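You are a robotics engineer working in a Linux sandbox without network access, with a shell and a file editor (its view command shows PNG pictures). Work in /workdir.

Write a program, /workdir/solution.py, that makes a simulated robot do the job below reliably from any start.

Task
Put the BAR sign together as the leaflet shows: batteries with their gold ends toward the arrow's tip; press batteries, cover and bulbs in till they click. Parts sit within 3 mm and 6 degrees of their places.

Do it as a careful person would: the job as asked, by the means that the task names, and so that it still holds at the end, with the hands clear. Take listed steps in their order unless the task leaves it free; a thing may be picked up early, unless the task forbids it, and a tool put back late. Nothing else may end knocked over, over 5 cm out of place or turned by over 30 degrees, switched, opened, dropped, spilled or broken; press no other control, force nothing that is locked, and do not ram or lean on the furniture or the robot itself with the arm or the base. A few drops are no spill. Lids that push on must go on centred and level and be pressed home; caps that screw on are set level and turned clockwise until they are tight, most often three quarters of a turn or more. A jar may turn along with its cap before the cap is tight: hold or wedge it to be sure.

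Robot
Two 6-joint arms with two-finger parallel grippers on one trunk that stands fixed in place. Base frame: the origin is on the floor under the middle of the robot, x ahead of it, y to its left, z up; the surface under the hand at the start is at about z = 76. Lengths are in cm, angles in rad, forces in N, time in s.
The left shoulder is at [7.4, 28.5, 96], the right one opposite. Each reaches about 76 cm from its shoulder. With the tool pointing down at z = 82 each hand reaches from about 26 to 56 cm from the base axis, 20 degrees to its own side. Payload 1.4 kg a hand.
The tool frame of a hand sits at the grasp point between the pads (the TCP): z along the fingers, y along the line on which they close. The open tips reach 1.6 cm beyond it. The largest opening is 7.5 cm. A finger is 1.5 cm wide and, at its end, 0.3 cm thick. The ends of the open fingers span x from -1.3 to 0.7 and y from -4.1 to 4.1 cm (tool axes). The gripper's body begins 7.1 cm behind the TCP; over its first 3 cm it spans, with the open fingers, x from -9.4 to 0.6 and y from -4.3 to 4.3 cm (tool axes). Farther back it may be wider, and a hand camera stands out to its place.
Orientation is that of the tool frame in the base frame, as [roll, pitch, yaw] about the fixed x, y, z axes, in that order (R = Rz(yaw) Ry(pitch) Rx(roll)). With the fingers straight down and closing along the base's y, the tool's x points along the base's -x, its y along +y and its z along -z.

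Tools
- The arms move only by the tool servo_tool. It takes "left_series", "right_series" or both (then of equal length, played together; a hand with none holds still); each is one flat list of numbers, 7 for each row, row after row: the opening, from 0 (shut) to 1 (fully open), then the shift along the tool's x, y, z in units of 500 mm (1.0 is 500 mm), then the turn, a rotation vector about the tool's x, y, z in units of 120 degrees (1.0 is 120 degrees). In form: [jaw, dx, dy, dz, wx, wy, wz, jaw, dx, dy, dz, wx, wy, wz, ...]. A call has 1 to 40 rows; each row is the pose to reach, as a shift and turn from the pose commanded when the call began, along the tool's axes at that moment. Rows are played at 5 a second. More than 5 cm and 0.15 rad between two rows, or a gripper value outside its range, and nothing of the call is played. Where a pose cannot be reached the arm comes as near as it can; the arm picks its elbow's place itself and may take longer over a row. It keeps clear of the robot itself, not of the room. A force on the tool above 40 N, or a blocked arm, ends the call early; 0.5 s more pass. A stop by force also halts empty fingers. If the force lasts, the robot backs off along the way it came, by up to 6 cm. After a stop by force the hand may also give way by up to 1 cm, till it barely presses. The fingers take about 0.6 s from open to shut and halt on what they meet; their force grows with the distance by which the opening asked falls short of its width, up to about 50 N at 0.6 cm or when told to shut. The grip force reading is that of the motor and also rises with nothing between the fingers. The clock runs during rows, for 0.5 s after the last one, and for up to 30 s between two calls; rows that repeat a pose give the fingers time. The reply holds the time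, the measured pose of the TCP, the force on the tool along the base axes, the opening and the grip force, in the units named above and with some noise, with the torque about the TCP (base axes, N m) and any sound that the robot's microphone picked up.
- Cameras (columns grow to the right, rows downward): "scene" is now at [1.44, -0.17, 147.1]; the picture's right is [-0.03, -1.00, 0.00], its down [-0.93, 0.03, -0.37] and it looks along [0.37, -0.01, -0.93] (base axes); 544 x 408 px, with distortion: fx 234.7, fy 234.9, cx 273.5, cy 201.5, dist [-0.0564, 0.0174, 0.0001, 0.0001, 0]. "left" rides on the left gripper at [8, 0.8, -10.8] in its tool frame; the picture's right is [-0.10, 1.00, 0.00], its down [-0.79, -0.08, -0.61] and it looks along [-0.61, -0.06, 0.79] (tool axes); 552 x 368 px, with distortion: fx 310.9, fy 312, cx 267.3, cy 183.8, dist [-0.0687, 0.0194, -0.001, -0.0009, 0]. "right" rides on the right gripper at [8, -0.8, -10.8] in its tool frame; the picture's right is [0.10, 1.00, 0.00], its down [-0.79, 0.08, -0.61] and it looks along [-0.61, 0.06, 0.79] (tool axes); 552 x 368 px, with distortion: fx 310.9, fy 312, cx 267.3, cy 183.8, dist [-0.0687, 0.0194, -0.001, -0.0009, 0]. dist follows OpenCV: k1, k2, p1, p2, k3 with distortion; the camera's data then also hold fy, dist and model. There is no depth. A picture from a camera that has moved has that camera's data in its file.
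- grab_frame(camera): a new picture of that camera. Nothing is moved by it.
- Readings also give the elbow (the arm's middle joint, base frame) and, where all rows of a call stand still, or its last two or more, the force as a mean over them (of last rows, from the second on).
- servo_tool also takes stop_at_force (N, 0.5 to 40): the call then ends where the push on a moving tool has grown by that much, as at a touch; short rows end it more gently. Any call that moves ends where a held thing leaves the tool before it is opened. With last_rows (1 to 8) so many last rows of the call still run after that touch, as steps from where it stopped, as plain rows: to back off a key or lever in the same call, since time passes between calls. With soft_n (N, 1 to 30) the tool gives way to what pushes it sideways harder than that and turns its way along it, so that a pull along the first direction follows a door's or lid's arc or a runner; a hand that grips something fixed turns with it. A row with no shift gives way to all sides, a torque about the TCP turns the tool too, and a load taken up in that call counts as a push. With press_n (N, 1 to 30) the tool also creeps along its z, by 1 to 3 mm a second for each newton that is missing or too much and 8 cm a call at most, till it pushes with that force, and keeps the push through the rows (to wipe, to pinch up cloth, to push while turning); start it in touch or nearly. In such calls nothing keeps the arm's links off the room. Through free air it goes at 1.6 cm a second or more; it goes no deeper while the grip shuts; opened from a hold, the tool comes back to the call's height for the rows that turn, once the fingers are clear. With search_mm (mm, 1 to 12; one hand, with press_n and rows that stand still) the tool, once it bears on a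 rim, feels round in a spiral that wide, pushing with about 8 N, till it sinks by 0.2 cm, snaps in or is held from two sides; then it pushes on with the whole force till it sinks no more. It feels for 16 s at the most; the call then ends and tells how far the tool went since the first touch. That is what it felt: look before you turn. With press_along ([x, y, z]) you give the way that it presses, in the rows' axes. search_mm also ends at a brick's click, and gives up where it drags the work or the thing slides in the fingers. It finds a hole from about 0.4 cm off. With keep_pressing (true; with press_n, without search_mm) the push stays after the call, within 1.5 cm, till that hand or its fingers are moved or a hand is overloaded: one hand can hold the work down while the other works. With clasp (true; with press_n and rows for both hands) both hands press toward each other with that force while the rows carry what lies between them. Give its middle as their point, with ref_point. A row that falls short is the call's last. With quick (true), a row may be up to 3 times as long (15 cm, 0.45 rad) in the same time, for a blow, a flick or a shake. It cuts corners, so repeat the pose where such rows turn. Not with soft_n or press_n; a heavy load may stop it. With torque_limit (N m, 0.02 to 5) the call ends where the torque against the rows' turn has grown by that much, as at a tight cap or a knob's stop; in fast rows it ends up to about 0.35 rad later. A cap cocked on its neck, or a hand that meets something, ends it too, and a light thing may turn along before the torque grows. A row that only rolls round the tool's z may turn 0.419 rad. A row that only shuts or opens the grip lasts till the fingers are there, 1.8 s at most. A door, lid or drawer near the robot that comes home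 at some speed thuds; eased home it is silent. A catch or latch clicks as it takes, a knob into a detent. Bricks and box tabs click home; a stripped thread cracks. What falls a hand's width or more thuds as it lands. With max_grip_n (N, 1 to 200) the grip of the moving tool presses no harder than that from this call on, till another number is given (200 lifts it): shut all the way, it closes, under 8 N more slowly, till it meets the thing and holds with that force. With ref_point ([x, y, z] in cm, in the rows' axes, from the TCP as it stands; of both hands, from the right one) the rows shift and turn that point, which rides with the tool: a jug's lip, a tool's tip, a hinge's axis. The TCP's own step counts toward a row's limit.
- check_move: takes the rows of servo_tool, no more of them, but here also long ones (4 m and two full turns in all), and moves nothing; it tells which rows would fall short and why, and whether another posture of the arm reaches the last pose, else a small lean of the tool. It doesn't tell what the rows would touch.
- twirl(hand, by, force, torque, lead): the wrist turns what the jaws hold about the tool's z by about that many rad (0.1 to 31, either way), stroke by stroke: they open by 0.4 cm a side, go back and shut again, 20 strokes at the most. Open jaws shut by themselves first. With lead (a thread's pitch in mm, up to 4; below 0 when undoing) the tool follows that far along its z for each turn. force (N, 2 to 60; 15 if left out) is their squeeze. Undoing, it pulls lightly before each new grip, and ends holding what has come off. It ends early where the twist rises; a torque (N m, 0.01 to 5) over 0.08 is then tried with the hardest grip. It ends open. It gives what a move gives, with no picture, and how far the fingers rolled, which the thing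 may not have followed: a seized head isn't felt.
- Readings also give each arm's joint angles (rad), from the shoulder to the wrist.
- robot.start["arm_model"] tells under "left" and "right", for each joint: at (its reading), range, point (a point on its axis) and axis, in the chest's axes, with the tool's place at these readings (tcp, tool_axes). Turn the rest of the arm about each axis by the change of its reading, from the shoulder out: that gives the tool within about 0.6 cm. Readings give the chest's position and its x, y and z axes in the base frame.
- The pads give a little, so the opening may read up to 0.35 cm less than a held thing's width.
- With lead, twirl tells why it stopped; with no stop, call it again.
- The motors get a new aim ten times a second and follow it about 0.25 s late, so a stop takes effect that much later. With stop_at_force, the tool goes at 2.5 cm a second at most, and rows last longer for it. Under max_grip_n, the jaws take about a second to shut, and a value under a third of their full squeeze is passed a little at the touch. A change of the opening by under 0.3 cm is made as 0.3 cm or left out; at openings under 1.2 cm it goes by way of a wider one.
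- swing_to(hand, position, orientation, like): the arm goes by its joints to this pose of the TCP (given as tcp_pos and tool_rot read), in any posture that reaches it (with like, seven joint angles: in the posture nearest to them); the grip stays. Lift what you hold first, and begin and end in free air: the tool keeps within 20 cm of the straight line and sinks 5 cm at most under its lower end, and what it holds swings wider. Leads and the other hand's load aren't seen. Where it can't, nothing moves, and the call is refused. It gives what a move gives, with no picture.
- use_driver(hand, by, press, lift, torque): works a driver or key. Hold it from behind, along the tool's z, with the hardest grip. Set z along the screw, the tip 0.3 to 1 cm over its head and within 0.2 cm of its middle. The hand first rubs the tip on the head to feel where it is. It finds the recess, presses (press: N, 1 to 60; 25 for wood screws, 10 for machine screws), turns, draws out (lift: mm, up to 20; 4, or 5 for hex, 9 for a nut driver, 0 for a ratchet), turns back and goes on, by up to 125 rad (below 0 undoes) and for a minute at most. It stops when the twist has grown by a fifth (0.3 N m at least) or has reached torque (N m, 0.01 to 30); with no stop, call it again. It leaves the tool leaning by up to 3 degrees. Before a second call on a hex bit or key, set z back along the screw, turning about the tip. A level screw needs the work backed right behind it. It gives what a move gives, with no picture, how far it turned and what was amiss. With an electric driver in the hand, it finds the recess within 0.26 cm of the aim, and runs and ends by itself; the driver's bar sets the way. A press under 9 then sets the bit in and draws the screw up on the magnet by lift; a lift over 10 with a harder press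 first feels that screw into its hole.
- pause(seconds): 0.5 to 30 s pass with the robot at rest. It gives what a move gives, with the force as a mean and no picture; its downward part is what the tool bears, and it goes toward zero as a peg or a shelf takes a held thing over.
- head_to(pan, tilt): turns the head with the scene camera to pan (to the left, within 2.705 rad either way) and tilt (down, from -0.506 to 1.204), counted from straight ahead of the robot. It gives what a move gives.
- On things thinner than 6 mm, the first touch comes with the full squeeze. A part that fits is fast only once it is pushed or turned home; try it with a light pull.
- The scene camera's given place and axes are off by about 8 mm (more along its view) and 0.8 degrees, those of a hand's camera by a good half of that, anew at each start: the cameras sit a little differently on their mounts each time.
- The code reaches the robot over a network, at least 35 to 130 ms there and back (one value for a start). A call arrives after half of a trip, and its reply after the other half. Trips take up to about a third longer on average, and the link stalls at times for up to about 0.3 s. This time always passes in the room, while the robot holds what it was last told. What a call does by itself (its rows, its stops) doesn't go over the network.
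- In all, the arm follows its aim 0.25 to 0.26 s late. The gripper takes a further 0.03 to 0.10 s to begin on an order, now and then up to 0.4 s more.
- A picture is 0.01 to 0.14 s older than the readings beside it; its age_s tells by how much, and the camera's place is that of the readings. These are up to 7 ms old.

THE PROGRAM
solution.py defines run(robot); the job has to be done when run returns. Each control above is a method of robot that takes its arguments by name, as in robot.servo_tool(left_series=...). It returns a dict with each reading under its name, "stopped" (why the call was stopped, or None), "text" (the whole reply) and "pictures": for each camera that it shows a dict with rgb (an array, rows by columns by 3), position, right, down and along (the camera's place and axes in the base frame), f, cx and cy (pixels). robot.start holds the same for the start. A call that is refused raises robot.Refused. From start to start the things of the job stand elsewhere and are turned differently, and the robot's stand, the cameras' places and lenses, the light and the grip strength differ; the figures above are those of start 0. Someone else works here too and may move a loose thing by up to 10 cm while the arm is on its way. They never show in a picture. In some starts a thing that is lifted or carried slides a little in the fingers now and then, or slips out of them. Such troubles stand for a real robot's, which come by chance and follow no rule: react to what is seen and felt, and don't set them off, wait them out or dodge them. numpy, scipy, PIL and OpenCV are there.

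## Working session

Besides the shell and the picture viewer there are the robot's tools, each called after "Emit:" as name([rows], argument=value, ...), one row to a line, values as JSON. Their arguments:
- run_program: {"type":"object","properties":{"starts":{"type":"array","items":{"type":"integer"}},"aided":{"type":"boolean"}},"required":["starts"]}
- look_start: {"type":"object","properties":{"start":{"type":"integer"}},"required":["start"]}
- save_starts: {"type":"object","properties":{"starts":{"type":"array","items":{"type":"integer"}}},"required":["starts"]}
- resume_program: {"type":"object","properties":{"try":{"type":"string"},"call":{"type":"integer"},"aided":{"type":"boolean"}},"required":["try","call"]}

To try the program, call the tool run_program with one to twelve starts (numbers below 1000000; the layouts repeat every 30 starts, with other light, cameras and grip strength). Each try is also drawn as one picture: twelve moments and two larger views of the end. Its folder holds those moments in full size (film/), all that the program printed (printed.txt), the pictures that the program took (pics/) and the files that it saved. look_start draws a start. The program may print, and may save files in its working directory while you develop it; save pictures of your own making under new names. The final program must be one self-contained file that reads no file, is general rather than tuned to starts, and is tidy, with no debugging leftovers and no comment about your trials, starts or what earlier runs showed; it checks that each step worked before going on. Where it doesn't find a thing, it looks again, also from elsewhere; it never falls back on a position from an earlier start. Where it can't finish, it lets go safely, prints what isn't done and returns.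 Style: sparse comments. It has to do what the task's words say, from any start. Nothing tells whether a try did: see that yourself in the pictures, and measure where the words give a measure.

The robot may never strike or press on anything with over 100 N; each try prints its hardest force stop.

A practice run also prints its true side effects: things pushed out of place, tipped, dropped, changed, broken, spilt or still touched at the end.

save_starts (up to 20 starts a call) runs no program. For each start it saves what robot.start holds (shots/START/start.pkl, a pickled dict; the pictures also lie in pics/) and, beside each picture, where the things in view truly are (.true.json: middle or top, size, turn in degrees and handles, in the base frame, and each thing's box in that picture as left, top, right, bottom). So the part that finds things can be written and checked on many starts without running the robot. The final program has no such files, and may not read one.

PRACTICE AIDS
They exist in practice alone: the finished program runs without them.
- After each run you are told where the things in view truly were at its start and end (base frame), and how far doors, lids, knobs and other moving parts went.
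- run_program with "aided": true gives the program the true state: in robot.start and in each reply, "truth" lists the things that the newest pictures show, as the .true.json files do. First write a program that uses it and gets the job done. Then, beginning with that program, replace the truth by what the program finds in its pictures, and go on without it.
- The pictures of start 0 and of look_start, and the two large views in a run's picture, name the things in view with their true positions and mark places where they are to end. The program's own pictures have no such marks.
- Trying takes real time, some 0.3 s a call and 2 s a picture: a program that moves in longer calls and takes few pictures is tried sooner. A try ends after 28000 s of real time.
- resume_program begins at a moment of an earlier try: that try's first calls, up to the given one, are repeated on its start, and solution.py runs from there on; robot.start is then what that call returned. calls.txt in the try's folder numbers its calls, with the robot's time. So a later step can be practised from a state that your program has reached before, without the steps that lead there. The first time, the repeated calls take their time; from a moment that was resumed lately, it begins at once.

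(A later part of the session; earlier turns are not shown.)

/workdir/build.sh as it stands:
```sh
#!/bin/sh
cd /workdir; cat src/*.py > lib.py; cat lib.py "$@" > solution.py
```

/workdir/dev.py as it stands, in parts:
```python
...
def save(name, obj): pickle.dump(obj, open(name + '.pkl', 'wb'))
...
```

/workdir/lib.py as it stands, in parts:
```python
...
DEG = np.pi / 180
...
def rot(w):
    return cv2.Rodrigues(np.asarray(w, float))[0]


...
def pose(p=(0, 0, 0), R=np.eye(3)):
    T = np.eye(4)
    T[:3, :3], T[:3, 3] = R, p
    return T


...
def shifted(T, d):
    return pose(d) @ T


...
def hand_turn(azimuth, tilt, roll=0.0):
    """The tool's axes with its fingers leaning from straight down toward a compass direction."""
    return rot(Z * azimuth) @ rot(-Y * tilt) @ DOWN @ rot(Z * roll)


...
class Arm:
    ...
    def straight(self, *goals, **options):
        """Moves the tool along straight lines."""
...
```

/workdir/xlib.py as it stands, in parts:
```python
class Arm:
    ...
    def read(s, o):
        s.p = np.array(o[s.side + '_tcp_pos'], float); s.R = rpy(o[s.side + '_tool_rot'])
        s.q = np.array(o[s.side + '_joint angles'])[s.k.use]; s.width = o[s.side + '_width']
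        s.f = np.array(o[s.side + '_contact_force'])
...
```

```bash
cd /workdir && cat src/h_job.py dev.py x.py log.sh v.py ed.py p1.py
```

```text
# ---------------------------------------------------------------- the job

class Job(Planner):
    """While a part is held, grip is its pose in the tool's frame."""
    arm = part = grip = None

    def prepare(self):
        for arm in self.arms:
            arm.measure_mount()
        pic = self.find_board()
        self.find_sign(pic)
        self.survey(pic)
        for arm in self.arms:
            if not self.calibrate(arm):
                raise Trouble(f'the {arm.side} hand does not see the sign')

    # -------- finding parts

    def sightings(self, part, pic):
        homes = self.board.pose @ part.homes
        homes = homes[clearance(homes[:, :3, 3], self.solids(part, self.board, self.sign)) > 0.3]
        for _, T in search(pic, part, homes, (0, 0, 0, 0.3, 0.3, 0), 8):
            yield homes[norm(homes[:, :3, 3] - T[:3, 3]).argmin()]
        yield from (T for _, T in self.hunt(part, pic))

    def survey(self, pic):
        for part in self.parts[::-1]:
            if part.pose is None:
                part.pose = next(self.sightings(part, pic), None)

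    def view(self, place, back):
        """A picture of a place from the nearer hand."""
        for arm in sorted(self.arms, key=lambda arm: norm(arm.base - place)):
            turns = [hand_turn(heading(place - arm.base), tilt * DEG) for tilt in range(10, 56, 5)]
            goal = arm.first_reached([pose(place, turn) @ pose(-back * Z) for turn in turns])
            if goal is not None:
                self.use(arm)
                arm.travel(goal, self.boxes())
                return arm.picture()
        return None

    def spot(self, part, pic, within):
        fit = pic and self.fit_part(part, pic, part.pose, within)
        part.sure = bool(fit)
        if fit:
            part.pose = part.tidy(fit.pose)
        return part.sure

    def inspect(self, part):
        return any(self.spot(part, self.view(part.pose[:3, 3], back), within) for back, within in ((10, 3.5), (16, 6)))

    def locate(self, part):
        """Makes sure of a part's pose; looks for it all over the table if it is not where it was."""
        if part.sure or part.pose is not None and self.inspect(part):
            return
        part.pose = None
        for part.pose in list(self.sightings(part, self.scene()))[:4]:
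            if self.inspect(part):
                return
        part.pose = None
        raise Trouble(f'the {part.name} is not in sight')

    # -------- taking and holding

    def take(self, part, arm, hold, tool, opening):
        self.use(arm)
        for _ in range(4):
            arm.travel(shifted(tool, 3.5 * Z), self.boxes(), opening)
            if not self.spot(part, arm.picture(), 1.5):
                raise Trouble(f'the {part.name} is not where it was')
            aimed = tool
            (cost,), (tool,), (opening,) = self.grasps(arm, part, [hold], self.boxes(part))
            if cost >= NEVER:
                raise Trouble(f'the {part.name} needs another grip')
            if norm(between(aimed, tool) * (6, 6, 6, 1, 1, 1)) < 1:
                break
        arm.straight(shifted(tool, 2.8 * Z), shifted(tool, 0.4 * Z), tool, opening=opening)
        miss = arm.tool[:3, 3] - tool[:3, 3]
        if miss[2] > 0.5:
            raise Trouble('a finger met something')
        if norm(miss) > 0.15:
            arm.straight(tool, free=False)
        seen = inv(arm.tool) @ part.pose
        arm.grip(0)
        if not -0.45 < arm.width - hold[1] < 0.8:
            raise Trouble(f'the {part.name} was missed')
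        squared = min((inv(hold[0]) @ inv(twin) for twin in part.twins), key=lambda T: norm(between(T, seen)[:3]))
        self.arm, self.part, self.width, part.sure = arm, part, arm.width, False
        self.grip = self.anchor = pose(seen[:3, 3] * (1, 0, 1), squared[:3, :3])
        arm.load = apply(self.grip, part.hull)
        arm.straight(shifted(arm.tool, 3.5 * Z))
        self.fit_held(arm.picture(), pose(self.grip[:3, 3], seen[:3, :3]))

    def holding(self):
        return self.part is not None and self.arm.width > self.width - 0.7

    def fit_held(self, pic, *others):
        """Measures how the part sits in the fingers. The anchor, its last trusted grip, stands in for what the picture can't tell."""
        arm, part, tool = self.arm, self.part, self.arm.tool
        if not self.holding():
            raise Trouble(f'the {part.name} slipped out')
        screens = self.screens(part) + carried(self.sign.pose, self.sign.frames)

        def guesses():
            yield tool @ self.anchor, tool @ self.grip
            steps = grid([0], np.arange(-3, 4) * 0.15, [0], np.arange(-3, 4) * 0.4, [0], np.arange(-3, 4) * 0.4)
            middle = pose(self.grip[:3, 3])
            poses = tool @ middle @ np.array([motion(d) for d in steps]) @ inv(middle) @ self.grip
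            yield from ((tool @ grip, None) for grip in others)
            yield from ((T, None) for _, T in search(pic, part, poses, [0.06] * 3 + [0.2] * 3, 4, 0.5))

        fit = best_fit((Fit(pic, guess, part.edges, part.play, reaches, screens, pose(guess[:3, 3], tool[:3, :3]), start)
                        for guess, start in guesses() for reaches in ([4, 3, 2, 2], [10, 7, 4, 3, 2, 2])), 0.55, 14, 0.8)
        if not fit:
            raise Trouble(f'the {part.name} is not seen in the hand')
        self.grip, part.pose = inv(tool) @ fit.pose, fit.pose
        arm.load = apply(self.grip, part.hull)
        if norm(between(self.anchor, self.grip) * (3, 3, 3, 1, 1, 1)) > 0.45:
            self.anchor = self.grip
        return fit

    def carry(self, place):
        self.part.pose = None
        self.arm.travel(place @ inv(self.grip), self.boxes())

    def drop_grip(self):
        self.part.pose, self.arm.load = self.arm.tool @ self.grip, np.zeros((0, 3))
        self.arm = self.part = self.grip = None

    def release(self):
        arm = self.arm
        arm.regain()
        arm.grip(self.width + self.part.room / 2)
        self.drop_grip()
        arm.straight(shifted(arm.tool, 4 * Z), free=False)
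        arm.grip(FULL)
        return arm.picture()

    def set_down(self, seat):
        arm, part = self.arm, self.part
        stops = self.stops(part)
        cost, tools = self.set_downs(arm, part, stops, (inv(self.grip), self.width))
        best = (cost + self.onward(part, seat, stops)).argmin()
        if cost[best] >= NEVER:
            raise Trouble(f'no place for the {part.name}')
        place = tools[best] @ self.grip
        self.carry(shifted(place, 2 * Z))
        self.fit_held(arm.picture())
        arm.straight(*(shifted(place, height * Z) @ inv(self.grip) for height in (1.2, 0.3, -0.15)), free=False)
        self.spot(part, self.release(), 2.0)

    # -------- seating

    def observe(self, seat):
        """Looks at the held part and the sign in one picture; returns the seat's pose and the part's offset from it."""
        pic = self.arm.picture()
        self.fit_held(pic)
        fit = self.fit_target(self.sign, self.arm, pic) or self.fit_target(self.sign, self.arm, pic, rough=True)
        if not fit:
            raise Trouble('the sign is not where it was')
        self.move_sign(flat(fit.pose, TABLE + BOARD_HEIGHT))
        return fit.pose @ seat, (inv(fit.pose) @ self.part.pose)[:3, 3] - seat[:3, 3]

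    def move_sign(self, new):
        for part in self.parts:
            if part.fitted:
                part.pose = new @ inv(self.sign.pose) @ part.pose
        self.sign.pose = new

    def glide(self, place, *heights, **options):
        return self.arm.straight(*(shifted(place, height * Z) @ inv(self.grip) for height in heights), **options)

    def enter(self, seat):
        """Lowers the held part past the rim of its seat."""
        part = self.part
        self.carry(shifted(self.sign.pose @ seat, (part.entry + 3) * Z))
        place, _ = self.observe(seat)
        for _ in range(8):
            self.glide(place, part.entry + 1.0, part.entry + 0.45)
            place, _ = self.observe(seat)
            self.glide(place, part.entry + 0.25, part.entry - 0.2, part.entry - 0.7, free=False)
            place, offset = self.observe(seat)
            if offset[2] < part.entry - 0.3:
                return
        raise Trouble(f'the {part.name} does not go in')

    def press(self):
        arm = self.arm
        arm.heard = ''
        for force in (8, 14, 20, 26):
            arm.push(-force * Z, apply(arm.tool, self.grip[:3, 3]))
            if 'snap' in arm.heard or arm.astray:
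                break
        if not arm.astray:
            arm.push(-1.5 * Z, arm.tool[:3, 3], pace=0.8)
        return 'snap' in arm.heard

    def insert(self, seat, twin):
        arm, part = self.arm, self.part
        arm.heard = ''
        self.enter(seat @ twin)
        clicked = 'snap' in arm.heard or part.clicks and self.press()
        self.release()
        part.pose, part.fitted = self.sign.pose @ seat, True
        return clicked

    def choose(self, name, seat):
        loose = [part for part in self.loose if part.name == name]
        place = (self.sign.pose @ seat)[:3, 3]
        return min(loose, key=lambda part: NEVER if part.pose is None else norm(part.pose[:3, 3] - place))

    def advance(self, name, seat):
        """Brings a part one step nearer to its seat; tells whether it is there."""
        part = self.choose(name, seat)
        self.locate(part)
        for other in self.parts:
            if not (other.sure or other.fitted or other.pose is None or len(other.homes)) and norm(other.pose[:2, 3] - part.pose[:2, 3]) < 18:
                self.locate(other)
        way = self.plan(part, seat)
        if not way:
            raise Trouble(f'the {name} cannot be gripped')
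        self.take(part, *way[1:5])
        (cost,), (tool,) = self.seatings(self.arm, part, seat, [(inv(self.grip), self.width)])
        if cost > (NEVER / 2 if way[5] else part.relay):
            self.set_down(seat)
            return False
        self.insert(seat, inv(self.sign.pose @ seat) @ tool @ self.grip)
        return True

    def recover(self, seat):
        """Gets the hands up and empty after a step that failed."""
        for arm in self.arms:
            arm.regain()
            if arm is self.arm and not self.holding():
                self.drop_grip()
            if arm is not self.arm and arm.opening == 0:
                arm.grip(arm.width + 1)
            if arm.gaps(arm.tool[None], self.boxes(self.part), arm.width)[0] < 2:
                arm.straight(shifted(arm.tool, 3 * Z), free=False)
        if self.part:
            self.set_down(seat)

    def install(self, name, seat):
        upset = False
        for _ in range(10):
            try:
                if upset:
                    self.recover(seat)
                upset = False
                if self.advance(name, seat):
                    return
            except Trouble as trouble:
                print(f'Trying again: {trouble}.')
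                upset = True
        raise Trouble(f'the {name} is not in its place')



import pickle, sys, os, glob, time
np.set_printoptions(precision=2, suppress=True, linewidth=200)
class Spy:
    def __init__(s, robot, first=0):
        s.r, s.start, s.Refused, s.log, s.n, s.truth, s.loud, s.t = robot, robot.start, robot.Refused, [], first, robot.start.get('truth') or [], False, 0
    def __getattr__(s, name):
        f = getattr(s.r, name)
        def call(**kw):
            s.n += 1
            o = f(**kw)
            s.last = o; s.t = o.get('t', s.t)
            s.log.append((s.n, name, kw, {k: v for k, v in o.items() if k not in ('pictures', 'truth')}))
            if o.get('truth'): s.truth = o['truth']
            if name == 'grab_frame' and kw['camera'] == 'scene': PICS.append((s.n, 'scene', np.eye(4), 0, JOB[0].eye if JOB and JOB[0].eye is not None else np.eye(4), o))
            if name != 'grab_frame' and (s.loud or o.get('stopped') or o.get('heard')):
                side = 'left' if 'left_series' in kw or kw.get('hand') == 'left' else 'right'
                print('   ', s.n, name[:5], side[0], len(kw.get(side + '_series', [])) // 7, {k: v for k, v in kw.items() if 'series' not in k and k not in ('like', 'position', 'orientation', 'press_along')} or '', np.array(o[side + '_tcp_pos']), 'F', np.array(o[side + '_contact_force']), 'w', o[side + '_width'], (o.get('stopped') or '').replace('; the commanded pose is now the measured one', ' [reset]'), o.get('heard') or '')
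            return o
        return call
    def dump(s): pickle.dump(s.log, open('log.pkl', 'wb'))
    def find(s, part):
        name = {'battery': 'battery', 'cover': 'battery cover'}.get(part.name) or (part.colour + (' letter tile' if 'tile' in part.name else ' globe bulb'))
        T = [t for t in s.truth if t['name'] == name and 'centre' in t]
        if part.pose is not None: T.sort(key=lambda t: norm(np.array(t['centre']) - part.pose[:3, 3]))
        return T[0] if T else None
PICS, JOB = [], []
def brief(t): return '' if t is None else f"T{t['centre']} y{t['yaw']:.0f} t{t['tilt']}"
def rel(A, T):
    d = between(A, T); return f'{d[3:]} {np.round(d[:3] / DEG, 1)}'
def show(T): return 'None' if T is None else f'{T[:3, 3]} y{heading(T[:3, 0]) / DEG:.0f} t{slant(T) / DEG:.0f}'
def tl(T): return f'{np.arccos(-T[2, 2]) / DEG:.0f}'
def save(name, obj): pickle.dump(obj, open(name + '.pkl', 'wb'))
def fs(f): return 'nofit' if not f else f'{f.count}/{f.share:.2f}'
_picture = Arm.picture
def _spy_picture(a, *args, **kw):
    pic = _picture(a, *args, **kw)
    if isinstance(a.robot, Spy):
        PICS.append((a.robot.n, a.side, a.tool, a.width, pic.place, a.robot.last))
        if JOB: STATES[a.robot.n] = pickle.dumps(state(JOB[0]))
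    return pic
Arm.picture = _spy_picture
STATES = {}
def state(job):
    things = job.parts + [job.board, job.sign]
    def plain(v): return ('@arm', job.arms.index(v)) if isinstance(v, Arm) else ('@thing', things.index(v)) if isinstance(v, (Part, Board, Sign)) else v
    return dict(arms=[{k: v for k, v in a.__dict__.items() if k not in ('robot', 'reply')} for a in job.arms],
                things=[{k: plain(v) for k, v in t.__dict__.items() if k not in ('marks', 'flanks', 'solid', 'fittings', 'floors', 'frames')} for t in things],
                job={k: plain(v) for k, v in job.__dict__.items() if k not in ('robot', 'arms', 'parts', 'board', 'sign')})
def revive(robot, st, cls=None):
    import types
    job = (cls or Dev)(types.SimpleNamespace(start=pickle.load(open('/workdir/shots/0/start.pkl', 'rb')))); job.robot = robot
    things = job.parts + [job.board, job.sign]
    def rich(v): return (job.arms if v[0] == '@arm' else things)[v[1]] if isinstance(v, tuple) and len(v) == 2 and isinstance(v[0], str) and v[0][:1] == '@' else v
    for a, d in zip(job.arms, st['arms']): a.__dict__.update(d); a.robot = robot
    for t, d in zip(things, st['things']): t.__dict__.update({k: rich(v) for k, v in d.items()})
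    job.__dict__.update({k: rich(v) for k, v in st['job'].items()})
    return job
def resume(r, run, call):
    job = revive(r, pickle.loads(pickle.load(open(f'/workdir/runs/{run}/states.pkl', 'rb'))[call])); r.n = call; JOB[:] = [job]
    return job
class Dev(Job):
    def say(s, *a): print(getattr(s.robot, 'n', ''), *a)
    def tr(s, part): return brief(s.robot.find(part)) if isinstance(s.robot, Spy) else ''
    def survey(s, pic):
        super().survey(pic)
        s.say('board', show(s.board.pose), 'sign', show(s.sign.pose))
        for p in s.parts: print('   ', p.name, show(p.pose), s.tr(p))
    def calibrate(s, arm):
        ok = super().calibrate(arm); s.say('calibrated', arm.side, len(arm.sightings)); return ok
    def fit_part(s, part, pic, near, within=3.0):
        f = super().fit_part(part, pic, near, within); s.say(' spot', part.name, fs(f), show(f.pose) if f else '', s.tr(part)); return f
    def plan(s, part, seat, *a, **k):
        w = super().plan(part, seat, *a, **k)
        s.say(' plan', part.name, w and (round(w[0], 1), w[1].side, 'tilt', tl(w[3]), 'open', w[4])); return w
    def advance(s, name, seat):
        STATES[s.robot.n] = pickle.dumps(state(s))
        s.say('ADVANCE', name, seat[:2, 3], 't', round(s.robot.t), 'real', round(time.time() - T0)); return super().advance(name, seat)
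    def fit_held(s, pic, *o):
        g = s.grip; f = super().fit_held(pic, *o); s.heldnote = f'held {fs(f)} d{rel(pose(g[:3, 3]), pose(s.grip[:3, 3], s.grip[:3, :3] @ g[:3, :3].T))} w{s.arm.width}'
        if sys._getframe(1).f_code.co_name != 'observe': s.say(' ', s.heldnote, 'at', s.grip[:3, 3])
        return f
    def fit_target(s, *a, **k):
        f = super().fit_target(*a, **k); s.targetnote = fs(f); return f
    def observe(s, seat):
        place, off = super().observe(seat)
        s.say('  obs', off, np.round(rotvec((s.part.pose @ inv(place))[:3, :3]) / DEG, 1), 'sign', s.targetnote, s.heldnote, s.tr(s.part)); return place, off
    def press(s):
        ok = super().press(); s.say('  pressed', ok); return ok
    def set_down(s, seat):
        s.say(' set down'); return super().set_down(seat)
def run(robot):
    global T0
    T0 = time.time()
    spy = Spy(robot)
    out, sys.stdout = sys.stdout, open('out.txt', 'w', buffering=1)
    try: main(spy)
    except Exception:
        import traceback; traceback.print_exc(file=sys.stdout); print('EXC', traceback.format_exc()[-200:], file=out)
    finally: spy.dump(); save('pics', PICS); save('states', STATES); sys.stdout = out
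def fresh(r):
    job = Dev(r); JOB[:] = [job]; return job
def main(r):
    job = fresh(r)
    job.prepare()
    for name, seat in SEATS: job.install(name, seat)
    job.use(None)
#!/bin/sh
# compact log: log.sh run from-pattern [n]
sed -n "/$2/,\$p" runs/$1/out.txt | sed -e 's/np.float64//g' -e 's/\[ */[/g' -e 's/  */ /g' -e 's/ \]/]/g' | cut -c1-${4:-170} | head -${3:-60}
# usage: python3 v.py run call[:what[:half]] ...   (draws the state's model edges over the picture, as known at the NEXT picture)
import sys
exec(open('/workdir/lib.py').read()); exec(open('/workdir/dev.py').read())
from tools import sheet
def load(run):
    run=glob.glob(f'/workdir/runs/{run}*')[0] if '_' not in run else '/workdir/runs/'+run
    P={}
    for k,side,tool,width,place,o in pickle.load(open(run+'/pics.pkl','rb')): P[k]=(side,tool,width,place,o)
    return P,(pickle.load(open(run+'/states.pkl','rb')) if os.path.exists(run+'/states.pkl') else {})
def pic_of(P,k):
    side,tool,width,place,o=P[k]
    p=Picture(o['pictures'][side]); p.place=place; p.n=k; p.tool=tool; p.width=width; p.raw=np.asarray(o['pictures'][side]['rgb']); p.truth=o.get('truth'); p.side=side
    if side!='scene':
        for piece in hand_outlines(width): p.cover(apply(inv(place)@tool,piece))
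    return p
def job_of(S,k,cls=None):
    import types
    return revive(types.SimpleNamespace(),pickle.loads(S[k]),cls or Job)
def zoom(p,c,half=70,size=500,dots=(),gamma=1.0,label=''):
    c=p.pixels(np.array(c,float)) if len(c)==3 else np.array(c,float)
    k=size/(2*half)*(1 if p.side=='scene' else -1)
    M=np.array([[k,0,size/2-k*c[0]],[0,k,size/2-k*c[1]]])
    im=cv2.warpAffine((255*(p.raw[...,::-1]/255.)**gamma).astype(np.uint8),M,(size,size),flags=cv2.INTER_CUBIC)
    for D,col in dots:
        D=np.array(D,float)
        if not len(D): continue
        for u in (p.pixels(D) if D.shape[1]==3 else D)@M[:,:2].T+M[:,2]:
            if np.abs(u).max()<5000: cv2.circle(im,tuple(int(a) for a in np.round(u*4)),5,col,-1,cv2.LINE_AA,2)
    cv2.putText(im,f'{p.n} {label}',(4,16),0,.6,(0,255,255),1)
    return im
def edgedots(p,thing,T): return apply(T,np.vstack([e[1] for e in thing.edges((inv(T)@p.place)[:3,3])]))
def whole(p,gamma=1.0):
    im=(255*(p.raw[...,::-1]/255.)**gamma).astype(np.uint8)
    im=np.ascontiguousarray(im if p.side=='scene' else im[::-1,::-1]); cv2.putText(im,f'{p.n}',(4,16),0,.6,(0,255,255),1); return im
if __name__=='__main__':
    P,S=load(sys.argv[1]); ims=[whole(pic_of(P,int(k)),.8) for k in sys.argv[2:]]
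    ims=[cv2.resize(i,(552,368)) for i in ims]
    while len(ims)%3 and len(ims)>3: ims.append(ims[0]*0)
    cv2.imwrite('v/a.png',np.vstack([np.hstack(ims[i:i+3]) for i in range(0,len(ims),3)]))
def sub(f,a,b):
    f=f if '/' in f or f.endswith('.py') else __import__('glob').glob(f'/workdir/src/{f}_*.py')[0]
    s=open(f).read(); assert s.count(a)==1,(f,a,s.count(a)); open(f,'w').write(s.replace(a,b))
def cut(f,a,b,new):
    f=f if '/' in f or f.endswith('.py') else __import__('glob').glob(f'/workdir/src/{f}_*.py')[0]
    s=open(f).read(); assert s.count(a)==1,(f,a,s.count(a)); i=s.index(a); j=s.index(b,i+1) if b else len(s); open(f,'w').write(s[:i]+new+s[j:])
from lib import *
import pickle,time,sys,types
from truths import things
np.set_printoptions(precision=1, suppress=True, linewidth=200)
def tname(part): return {'battery':'battery','cover':'battery cover'}.get(part.name) or (part.colour+(' letter tile' if 'tile' in part.name else ' globe bulb'))
def layout(n,cls=Planner):
    room=cls(types.SimpleNamespace(start=pickle.load(open(f'shots/{n}/start.pkl','rb')))); T=things(n)
    Bs=np.array([t['centre'] for t in T if 'bulb' in t['name']])
    room.board.pose=level((Bs[:,0].min()+11.6,Bs[:,1].max()+16,77.2),-np.pi/2); room.sign.pose=room.board.pose@pose((-20.55,.5,0))
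    for part in room.parts[::-1]:
        t=[t for t in T if t['name']==tname(part)][0]; T.remove(t); P=level(t['centre'],t['yaw']*DEG)
        if 'bulb' in part.name: P=pose(np.array(t['centre'])+.85*Z)
        elif t['tilt']>5 and (part.name!='battery' or 76.8<t['centre'][2]<77.8):
            g=room.ground(part); best=None
            for w in range(36):
                Q=pose(t['centre'],rot(rot(Z*w*10*DEG)@X*t['tilt']*DEG)@P[:3,:3]); H=apply(Q,part.hull); e=(g(H)-H[:,2]).max()
                if best is None or e<best[0]: best=e,Q
            P=part.tidy(best[1])
        part.pose=P
    return room
def tl(T): return f'{np.arccos(-T[2,2])/DEG:.0f}'
def simulate(room,seats=SEATS):
    out=[]
    for name,seat in seats:
        part=min((p for p in room.parts if p.name==name and not p.fitted),key=lambda p:norm(p.pose[:3,3]-(room.sign.pose@seat)[:3,3])); s=name[:3]+name[-1]+':'
        for k in range(4):
            way=room.plan(part,seat)
            if not way: s+='NONE'; break
            c,arm,hold,tool,op,direct=way; s+=f'{arm.side[0].upper()}{tl(tool)}'
            sc,st=room.seatings(arm,part,seat,[hold])
            if direct: s+=f'>{tl(st[0])}({c:.0f})'; break
            stops=room.stops(part); dc,dt=room.set_downs(arm,part,stops,hold); i=(dc+room.onward(part,seat,stops)).argmin(); part.pose=stops[i]; s+=f'({c:.0f})_'
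        part.pose=room.sign.pose@seat; part.fitted=True; out.append(s)
    return ' '.join(out)
if __name__=='__main__':
    for n in map(int,sys.argv[2:]):
        t=time.time(); print(n,simulate(layout(n),SEATS[:int(sys.argv[1])]),round(time.time()-t),flush=True)
```

View /workdir/start0/pics/000_scene.png

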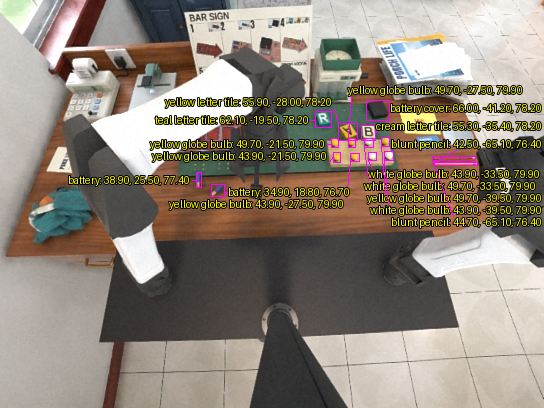

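```bash
cd /workdir && ls runs && ls runs/019_start0 && ./log.sh 019_start0 'ADVANCE white' 70 200
```

```text
002_start1
003_start0
004_start0
005_start0
006_start0
007_start1
008_start0
009_start0
010_start0
011_start0
012_start0
013_start0
014_start0
015_start1
015_start2
015_start5
016_start1
016_start11
016_start13
016_start14
016_start18
016_start4
016_start5
016_start8
017_start0
017_start2
018_start0
018_start2
018_start3
018_start9
019_start0
019_start12
019_start2
calls.txt
film
film.png
log.pkl
out.txt
pics
pics.pkl
printed.txt
solution.py
states.pkl
238 ADVANCE white bulb [0. 5.] t 418 real 487
241 spot white bulb 52/1.00 [50.08 -34.93 80.77] y-85 t1 T[49.7, -33.5, 79.9] y-90 t0
241 plan white bulb ((9.3), 'right', 'tilt', '1', 'open', (4.1))
243 spot white bulb 50/1.00 [50.15 -34.85 80.77] y-84 t0 T[49.7, -33.5, 79.9] y-90 t0
247 held 37/0.88 d[0.1 -0.01 -0.09] [-0.4 -0.7 0.] w2.38 at [-0.16 -0.01 0.61]
247 set down
249 held 30/0.68 d[-0.02 0. 0.05] [-0.2 0.2 -0.] w2.38 at [-0.18 -0. 0.66]
254 spot white bulb 50/0.86 [34.3 0.73 78.81] y23 t3 T[34.5, 2.1, 78.0] y-45 t0
254 ADVANCE white bulb [0. 5.] t 451 real 518
254 plan white bulb ((2.2), 'left', 'tilt', '28', 'open', (4.1))
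257 spot white bulb 68/0.97 [34.55 0.62 78.84] y-6 t1 T[34.5, 2.1, 78.0] y-45 t0
261 held 37/0.73 d[0.08 -0.02 -0.27] [0.2 -1.7 -0.3] w2.35 at [-0.03 -0.02 0.41]
263 obs [-0.22 0.11 3.79] [0.3 0.8 0.4] sign 119/0.80 held 45/0.88 d[-0.09 -0.01 0.16] [-0. 0.7 0.1] w2.35 T[60.9, 15.3, 85.1] y-59 t3
265 obs [-0.1 -0.09 1.3] [0.3 0.5 -0.3] sign 98/0.83 held 48/0.94 d[0.01 0. -0.02] [-0.2 0.1 0.2] w2.35 T[60.8, 15.2, 82.6] y-59 t3
267 obs [0.12 0.14 0.61] [0.1 1.2 0.2] sign 98/0.88 held 36/0.88 d[0. 0. -0.01] [0.2 1.5 -0.2] w2.35 T[61.0, 15.0, 81.9] y-59 t2
 269 servo l 6 [60.63 15.44 82.21] F [-0.7 0.8 14.5] w 2.35 snap
270 pressed True
274 ADVANCE white bulb [10.2 0.] t 488 real 563
277 spot white bulb 52/1.00 [44.25 -34.98 80.77] y-94 t1 T[43.9, -33.5, 79.9] y-90 t0
277 plan white bulb ((5.7), 'right', 'tilt', '35', 'open', (4.1))
279 spot white bulb 47/0.92 [44.39 -34.95 80.79] y-7 t1 T[43.9, -33.5, 79.9] y-90 t0
281 spot white bulb 51/0.91 [44.34 -35.06 80.8] y-1 t3 T[43.9, -33.5, 79.9] y-90 t0
285 held 46/0.90 d[0.06 0. -0.21] [0.3 -1.4 -0.4] w2.35 at [-0.11 0. 0.41]
287 obs [-0.06 0.11 3.86] [-1.8 0.4 0.4] sign 249/0.85 held 45/0.87 d[-0.08 0.01 0.15] [0.6 1.1 -0.9] w2.35 T[56.0, 4.8, 85.1] y1 t4
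289 obs [-0.18 -0.1 1.05] [-0. 0.7 0.] sign 231/0.89 held 45/0.88 d[-0.01 -0.01 0.01] [-0.3 0.3 0.5] w2.35 T[55.8, 5.0, 82.3] y1 t3
291 obs [-0.02 0.14 0.61] [-0.6 1.1 0.4] sign 220/0.85 held 36/0.88 d[0.02 0.01 -0.02] [-0.1 1.7 -0.] w2.35 T[56.0, 4.8, 81.9] y1 t2
 293 servo r 7 [55.54 4.26 81.75] F [-3.5 -1.2 15.4] w 2.35 snap
294 pressed True
298 ADVANCE white bulb [0. -5.] t 530 real 614
300 spot white bulb 51/0.98 [44.41 -41.09 80.77] y-73 t1 T[43.9, -39.5, 79.9] y-90 t0
300 plan white bulb ((7.3), 'right', 'tilt', '1', 'open', (4.1))
302 spot white bulb 49/0.98 [44.36 -41.05 80.77] y17 t1 T[43.9, -39.5, 79.9] y-90 t0
306 held 37/0.86 d[-0.02 -0.02 0.17] [0.3 -1.5 0.] w2.38 at [-0.24 -0.02 0.82]
306 set down
308 held 36/0.86 d[0.09 0.01 -0.18] [0.5 0.3 0.] w2.38 at [-0.15 -0. 0.63]
313 spot white bulb 52/0.96 [34.39 -3.3 78.82] y13 t2 T[34.4, -1.8, 78.0] y-59 t0
313 ADVANCE white bulb [0. -5.] t 557 real 640
313 plan white bulb ((0.2), 'left', 'tilt', '11', 'open', (4.1))
316 spot white bulb 58/0.88 [34.5 -3.32 78.83] y-11 t1 T[34.4, -1.8, 78.0] y-59 t0
320 held 43/0.90 d[-0. -0.02 -0.18] [-0.5 -0.9 0.2] w2.38 at [-0.22 -0.02 0.5]
322 obs [-0.21 0.11 3.76] [-0.1 0.8 -0.4] sign 250/0.94 held 43/0.90 d[-0.02 -0. 0.03] [0.1 0.4 -0.] w2.38 T[51.0, 15.3, 85.1] y-59 t2
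324 obs [-0.08 -0.03 1.31] [0.2 0.3 0.1] sign 201/0.93 held 39/0.81 d[-0. 0. 0.01] [0.1 0.1 -0.] w2.38 T[50.8, 15.1, 82.6] y-58 t2
326 obs [0.14 1.02 -0.74] [1.4 -0.7 0.5] sign 193/0.88 held 24/0.83 d[-0.72 -0.09 1.22] [-1.5 -0.3 -0.2] w2.38 T[51.0, 15.0, 81.6] y-58 t1
 328 servo l 5 [50.67 15.19 82.27] F [-2.5 0.1 13.3] w 2.38 snap
329 pressed True
333 ADVANCE yellow bulb [9.6 6.] t 590 real 680
336 spot yellow bulb 50/0.96 [49.94 -22.9 80.77] y-80 t0 T[49.7, -21.5, 79.9] y-90 t0
336 plan yellow bulb ((11.7), 'right', 'tilt', '10', 'open', (4.1))
338 spot yellow bulb 49/0.94 [49.97 -22.81 80.78] y-106 t1 T[49.7, -21.5, 79.9] y-90 t0
340 spot yellow bulb 49/0.94 [49.98 -22.92 80.79] y24 t1 T[49.7, -21.5, 79.9] y-90 t0
344 held 44/0.90 d[-0.23 -0.02 0.17] [0.7 -1.3 -0.3] w2.38 at [-0.34 -0.02 0.87]
344 set down
346 held 43/0.90 d[0.12 -0. -0.26] [0.1 0.1 -0.] w2.38 at [-0.22 -0.02 0.62]
351 spot yellow bulb 57/0.89 [34.38 4.89 78.84] y-4 t0 T[34.4, 6.2, 78.0] y-90 t0
351 ADVANCE yellow bulb [9.6 6.] t 620 real 711
351 plan yellow bulb ((4.4), 'left', 'tilt', '35', 'open', (4.1))
354 spot yellow bulb 67/0.96 [34.35 4.77 78.87] y-6 t1 T[34.4, 6.2, 78.0] y-90 t0
358 held 43/0.83 d[-0.22 -0.06 0.15] [0.3 -0.6 -0.5] w2.35 at [-0.42 -0.06 0.81]
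360 obs [-0.31 -0.28 3.93] [1. 0.2 -0.1] sign 75/0.97 held 45/0.90 d[0.12 0.03 -0.24] [-0.4 0.2 0.7] w2.35 T[61.6, 5.9, 85.2] y-148 t2
362 obs [-0.15 -0.05 1.27] [-0.1 0.8 0.1] sign 61/0.80 held 48/0.96 d[-0.02 0.01 0.03] [0.3 0.4 -0.4] w2.35 T[61.8, 5.7, 82.5] y-149 t2
364 obs [0.03 0.46 1.04] [1. -0.7 -0.3] sign 51/0.89 held 45/0.90 d[-0.01 -0.01 0.01] [-0.4 1.1 0.7] w2.35 T[62.3, 5.5, 82.3] y-149 t1
366 obs [0.05 0.06 0.95] [-1.5 -1.3 0.2] sign 55/0.81 held 46/0.92 d[-0.02 0. 0.03] [0.2 -1.9 -0.4] w2.35 T[61.9, 5.5, 82.2] y-148 t1
368 obs [-0.08 0.31 1.03] [0.2 0.1 -0.1] sign 54/0.84 held 49/0.98 d[0.01 0. -0.03] [-0. 0.8 0.] w2.35 T[62.1, 5.6, 82.3] y-148 t2
370 obs [-0.03 0.31 1.03] [0.7 0.3 0.1] sign 54/0.90 held 46/0.92 d[-0. -0.01 0.01] [-0.2 1. 0.4] w2.35 T[62.2, 5.6, 82.3] y-148 t1
Trying again: the sign is not where it was.
373 set down
375 held 47/0.92 d[-0.13 -0.01 0.21] [0. 0. -0.1] w2.35 at [-0.4 -0.04 0.75]
380 spot yellow bulb 66/0.94 [34.19 8.75 78.71] y-138 t0 T[34.5, 10.6, 78.0] y135 t0
380 ADVANCE yellow bulb [9.6 6.] t 666 real 774
380 plan yellow bulb ((4.4), 'left', 'tilt', '35', 'open', (4.1))
```

```bash
cd /workdir && cat t12.py t13.py; sed -n 1,400p runs/019_start0/calls.txt | sed -n 358,372p | cut -c1-260
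```

```text
from v import *
import re
rows=[]
for run in ('019_start0','019_start2'):
    S=pickle.load(open(f'runs/{run}/states.pkl','rb')); lines=open(f'runs/{run}/out.txt').read().split('\n')
    obs=[(int(m[1]),np.array(m[2].split(),float)) for m in (re.match(r'(\d+)   obs \[(.*?)\]',l) for l in lines) if m]
    for (k,o),(k2,o2) in zip(obs,obs[1:]):
        if o[2]>2.8 and k2==k+2:
            s=f'{run[-1]} {k}'
            for kk in (k,k2):
                j=job_of(S,kk); a=j.arm
                want=a.aim+np.where(a.way>0,a.trail[1],a.trail[0])
                T,W,C=a.chain(np.array([a.q,want,a.aim]))[0]; R=rot(Z*heading(T[:3,3]-a.base))
                s+=f" {a.side[0]} e{a.q[2]:.2f} miss {(T-W)[:3,3]@R} way {''.join('+' if w>0 else '-' for w in a.way)}"
            o2=o2-Z*(j.part.entry+.45)
            print(s,'| seen',(j.sign.pose[:3,:3]@o2)@R, 'trail',np.round(a.trail[:,1:4].ravel()*1e3))
from v import *
import re
for run in ('019_start0','019_start2','019_start12'):
  S=pickle.load(open(f'runs/{run}/states.pkl','rb')); L={n:(name,kw,o) for n,name,kw,o in pickle.load(open(f'runs/{run}/log.pkl','rb'))}
  lines=open(f'runs/{run}/out.txt').read().split('\n')
  touch={int(m[1]) for m in (re.match(r'(\d+)   obs \[(.*?)\]',l) for l in lines) if m and float(m[2].split()[2])<1.2}
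  j=job_of(S,min(S))
  for si,side in enumerate(('left','right')):
    R=[]; a=j.arms[si]
    for k in sorted(S):
        if k in touch or k<4 or L[k][0]!='grab_frame' or L[k][1]['camera']!=side or side+'_series' not in L[k-1][1]: continue
        st=pickle.loads(S[k])['arms'][si]
        if st['astray']: continue
        T,pts,ax=a.chain(st['q'][None]); T=T[0]; pts=pts[0]; ax=ax[0]
        com=T[:3,3]-12*T[:3,2]
        lev=np.cross(ax,com-pts)[:,2]/30
        prev=[L[i][2][side+'_joint angles'] for i in range(1,k-1) if side+'_joint angles' in L[i][2]][-1]
        dq=(np.array(L[k-1][2][side+'_joint angles'])-prev)[JOINTS]
        R.append(np.array([(st['q']-st['aim'])*1e3,st['way'],lev,dq,st['q'],(st['q']-st['aim'])*1e3-1e3*np.where(st['way']>0,st['trail'][1],st['trail'][0])]))
    R=np.array(R); s=f'{run[4:]} {side} n{len(R)}'
    for jn in range(6):
        lag,way,lev,dq,q,res=R[:,:,jn].T; m=(R[:,4,2]>.9)&(np.abs(dq)>.012)
        A=np.c_[way,np.ones(len(way)),lev*(jn in(1,2,3))][m]; c=np.linalg.lstsq(A,lag[m],rcond=None)[0]
        s+=f' | {np.round(c[:2+(jn in(1,2,3))],1)} sd{(lag[m]-A@c).std():.1f}/{res[m].std():.1f}'
    print(s)
    if run[-1]=='0' and si==0:
        for r in R[20:50]: print('   e%.2f'%r[4,2],'lag',np.round(r[0,1:4]),'way',r[1,1:4],'dq',r[3,1:4],'lev',r[2,1:4])
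358 637.3 s grab_frame
359 641.5 s servo_tool
360 641.8 s grab_frame
361 643.1 s servo_tool
362 643.3 s grab_frame
363 645.0 s servo_tool
364 645.1 s grab_frame
365 646.4 s servo_tool
366 646.5 s grab_frame
367 648.2 s servo_tool
368 648.4 s grab_frame
369 649.9 s servo_tool
370 650.0 s grab_frame
371 651.7 s servo_tool
372 651.8 s grab_frame
```

```bash
cd /workdir
cat > x.py <<'E'
def main(r):
    arm = Arm(r, 'left'); rng = np.random.default_rng(1)
    F = np.array([2.4, 6.4, 3.6, 3.8, 4.0, 4.0]) * 1e-3
    arm.trail = np.outer([1, -1], F)
    out = []
    for place, az, tilt in (((61, 6, 88), -24, 35), ((52, 15, 88), -16, 15), ((38, 5, 88), -35, 0)):
        G = pose(place, hand_turn(az * DEG, tilt * DEG))
        arm.straight(shifted(G, 4 * Z), free=False)
        print('posture', arm.q)
        for mode in ('fast', 'eased', 'slow'):
            for k in range(7):
                arm.straight(shifted(G, np.r_[rng.normal(size=2) * .25, 3.3]), free=False)
                hs = {'fast': (.55, 0), 'eased': (1.8, 1, .6, .35, .2, .1, .04, 0), 'slow': np.r_[2.6, 2, 1.5, 1.2, np.arange(1, -.01, -.1)]}[mode]
                arm.straight(*(shifted(G, h * Z) for h in hs), free=False)
                a = (arm.read[:3, 3] - G[:3, 3]) @ rot(Z * az * DEG), (arm.q - arm.aim) * arm.way * 1e3
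                hs = {'fast': (-.2, -.65, -1.1), 'eased': (-.2, -.4, -.6, -.8, -.95, -1.05, -1.1), 'slow': np.arange(-.1, -1.11, -.1)}[mode]
                arm.straight(*(shifted(G, h * Z) for h in hs), free=False)
                b = (arm.read[:3, 3] - G[:3, 3] + 1.1 * Z) @ rot(Z * az * DEG), (arm.q - arm.aim) * arm.way * 1e3
                out.append((tilt, mode, a, b, arm.way))
            A = [o for o in out if o[:2] == (tilt, mode)]
            for i in (2, 3):
                M = np.array([o[i][0] for o in A]); L = np.array([o[i][1] for o in A])
                print(tilt, mode, 'miss', M.mean(0), 'sd', M.std(0), 'lag', np.round(L.mean(0), 1), 'sd', np.round(L.std(0), 1))
    save('exp', out)
E
./build.sh dev.py x.py
```

```text
(no output)
```

Emit:
run_program(starts=[0,2])

```text
start 0: the program ran to its end; ended at 391 s after 192 calls; force stops 0; side effects: none; picture: runs/020_start0/film.png
truly, at the start (base frame, cm): cream letter tile middle [55.3, -35.4, 78.2], turned -96.0 degrees; yellow letter tile middle [55.9, -28.0, 78.2], turned 111.0 degrees; teal letter tile middle [62.1, -19.5, 78.2], turned -81.0 degrees; yellow globe bulb middle [43.9, -21.5, 79.9], turned -90.0 degrees; yellow globe bulb middle [49.7, -21.5, 79.9], turned -90.0 degrees; white globe bulb middle [43.9, -33.5, 79.9], turned -90.0 degrees; white globe bulb middle [49.7, -33.5, 79.9], turned -90.0 degrees; yellow globe bulb middle [49.7, -27.5, 79.9], turned -90.0 degrees; yellow globe bulb middle [49.7, -39.5, 79.9], turned -90.0 degrees; white globe bulb middle [43.9, -39.5, 79.9], turned -90.0 degrees; yellow globe bulb middle [43.9, -27.5, 79.9], turned -90.0 degrees; battery middle [34.9, 18.8, 76.7], turned 135.0 degrees; battery middle [38.9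, 25.5, 77.4], turned -179.0 degrees; battery cover middle [66.0, -41.2, 78.2], turned 9.0 degrees; blunt pencil middle [42.5, -65.1, 76.4], turned -91.0 degrees; blunt pencil middle [44.7, -65.1, 76.4], turned -90.0 degrees
truly, at the end (base frame, cm): cream letter tile middle [55.3, -35.4, 78.2], turned -96.0 degrees; yellow letter tile middle [55.9, -28.0, 78.2], turned 111.0 degrees; teal letter tile middle [62.1, -19.5, 78.2], turned -81.0 degrees; yellow globe bulb middle [43.9, -21.5, 79.9], turned -90.0 degrees; yellow globe bulb middle [49.7, -21.5, 79.9], turned -90.0 degrees; white globe bulb middle [43.9, -33.5, 79.9], turned -90.0 degrees; white globe bulb middle [49.7, -33.5, 79.9], turned -90.0 degrees; yellow globe bulb middle [49.7, -27.5, 79.9], turned -90.0 degrees; yellow globe bulb middle [49.7, -39.5, 79.9], turned -90.0 degrees; white globe bulb middle [43.9, -39.5, 79.9], turned -90.0 degrees; yellow globe bulb middle [43.9, -27.5, 79.9], turned -90.0 degrees; battery middle [34.9, 18.8, 76.7], turned 135.0 degrees; battery middle [38.9, 25.5, 77.4], turned -179.0 degrees; battery cover middle [66.0, -41.2, 78.2], turned 9.0 degrees; arrow sign middle [56.0, 14.9, 78.8], turned -90.0 degrees; green project board middle [55.5, -5.5, 77.5], turned -90.0 degrees

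start 2: the program ran to its end; ended at 387 s after 192 calls; force stops 0; side effects: none; picture: runs/020_start2/film.png
truly, at the start (base frame, cm): cream letter tile middle [56.7, -32.0, 78.2], turned -90.0 degrees; yellow letter tile middle [62.4, -23.8, 78.2], turned 58.0 degrees; teal letter tile middle [57.9, -41.6, 78.2], turned -141.0 degrees; yellow globe bulb middle [43.9, -21.5, 79.9], turned -90.0 degrees; yellow globe bulb middle [49.7, -21.5, 79.9], turned -90.0 degrees; white globe bulb middle [43.9, -33.5, 79.9], turned -90.0 degrees; white globe bulb middle [49.7, -33.5, 79.9], turned -90.0 degrees; yellow globe bulb middle [49.7, -27.5, 79.9], turned -90.0 degrees; yellow globe bulb middle [49.7, -39.5, 79.9], turned -90.0 degrees; white globe bulb middle [43.9, -39.5, 79.9], turned -90.0 degrees; yellow globe bulb middle [43.9, -27.5, 79.9], turned -90.0 degrees; battery middle [43.7, 17.0, 77.9], turned -90.0 degrees; battery middle [35.5, 22.1, 76.7], turned 91.0 degrees; battery cover middle [69.8, -40.9, 78.2], turned -80.0 degrees; green project board middle [55.5, -5.5, 77.5], turned -90.0 degrees; arrow sign middle [56.0, 14.9, 78.8], turned -90.0 degrees
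truly, at the end (base frame, cm): cream letter tile middle [56.7, -32.0, 78.2], turned -90.0 degrees; yellow letter tile middle [62.4, -23.8, 78.2], turned 58.0 degrees; teal letter tile middle [57.9, -41.6, 78.2], turned -141.0 degrees; yellow globe bulb middle [43.9, -21.5, 79.9], turned -90.0 degrees; yellow globe bulb middle [49.7, -21.5, 79.9], turned -90.0 degrees; white globe bulb middle [43.9, -33.5, 79.9], turned -90.0 degrees; white globe bulb middle [49.7, -33.5, 79.9], turned -90.0 degrees; yellow globe bulb middle [49.7, -27.5, 79.9], turned -90.0 degrees; yellow globe bulb middle [49.7, -39.5, 79.9], turned -90.0 degrees; white globe bulb middle [43.9, -39.5, 79.9], turned -90.0 degrees; yellow globe bulb middle [43.9, -27.5, 79.9], turned -90.0 degrees; battery middle [43.7, 17.0, 77.9], turned -90.0 degrees; battery middle [35.5, 22.1, 76.7], turned 91.0 degrees; battery cover middle [69.8, -40.9, 78.2], turned -80.0 degrees; green project board middle [55.5, -5.5, 77.5], turned -90.0 degrees; arrow sign middle [56.0, 14.9, 78.8], turned -90.0 degrees
```

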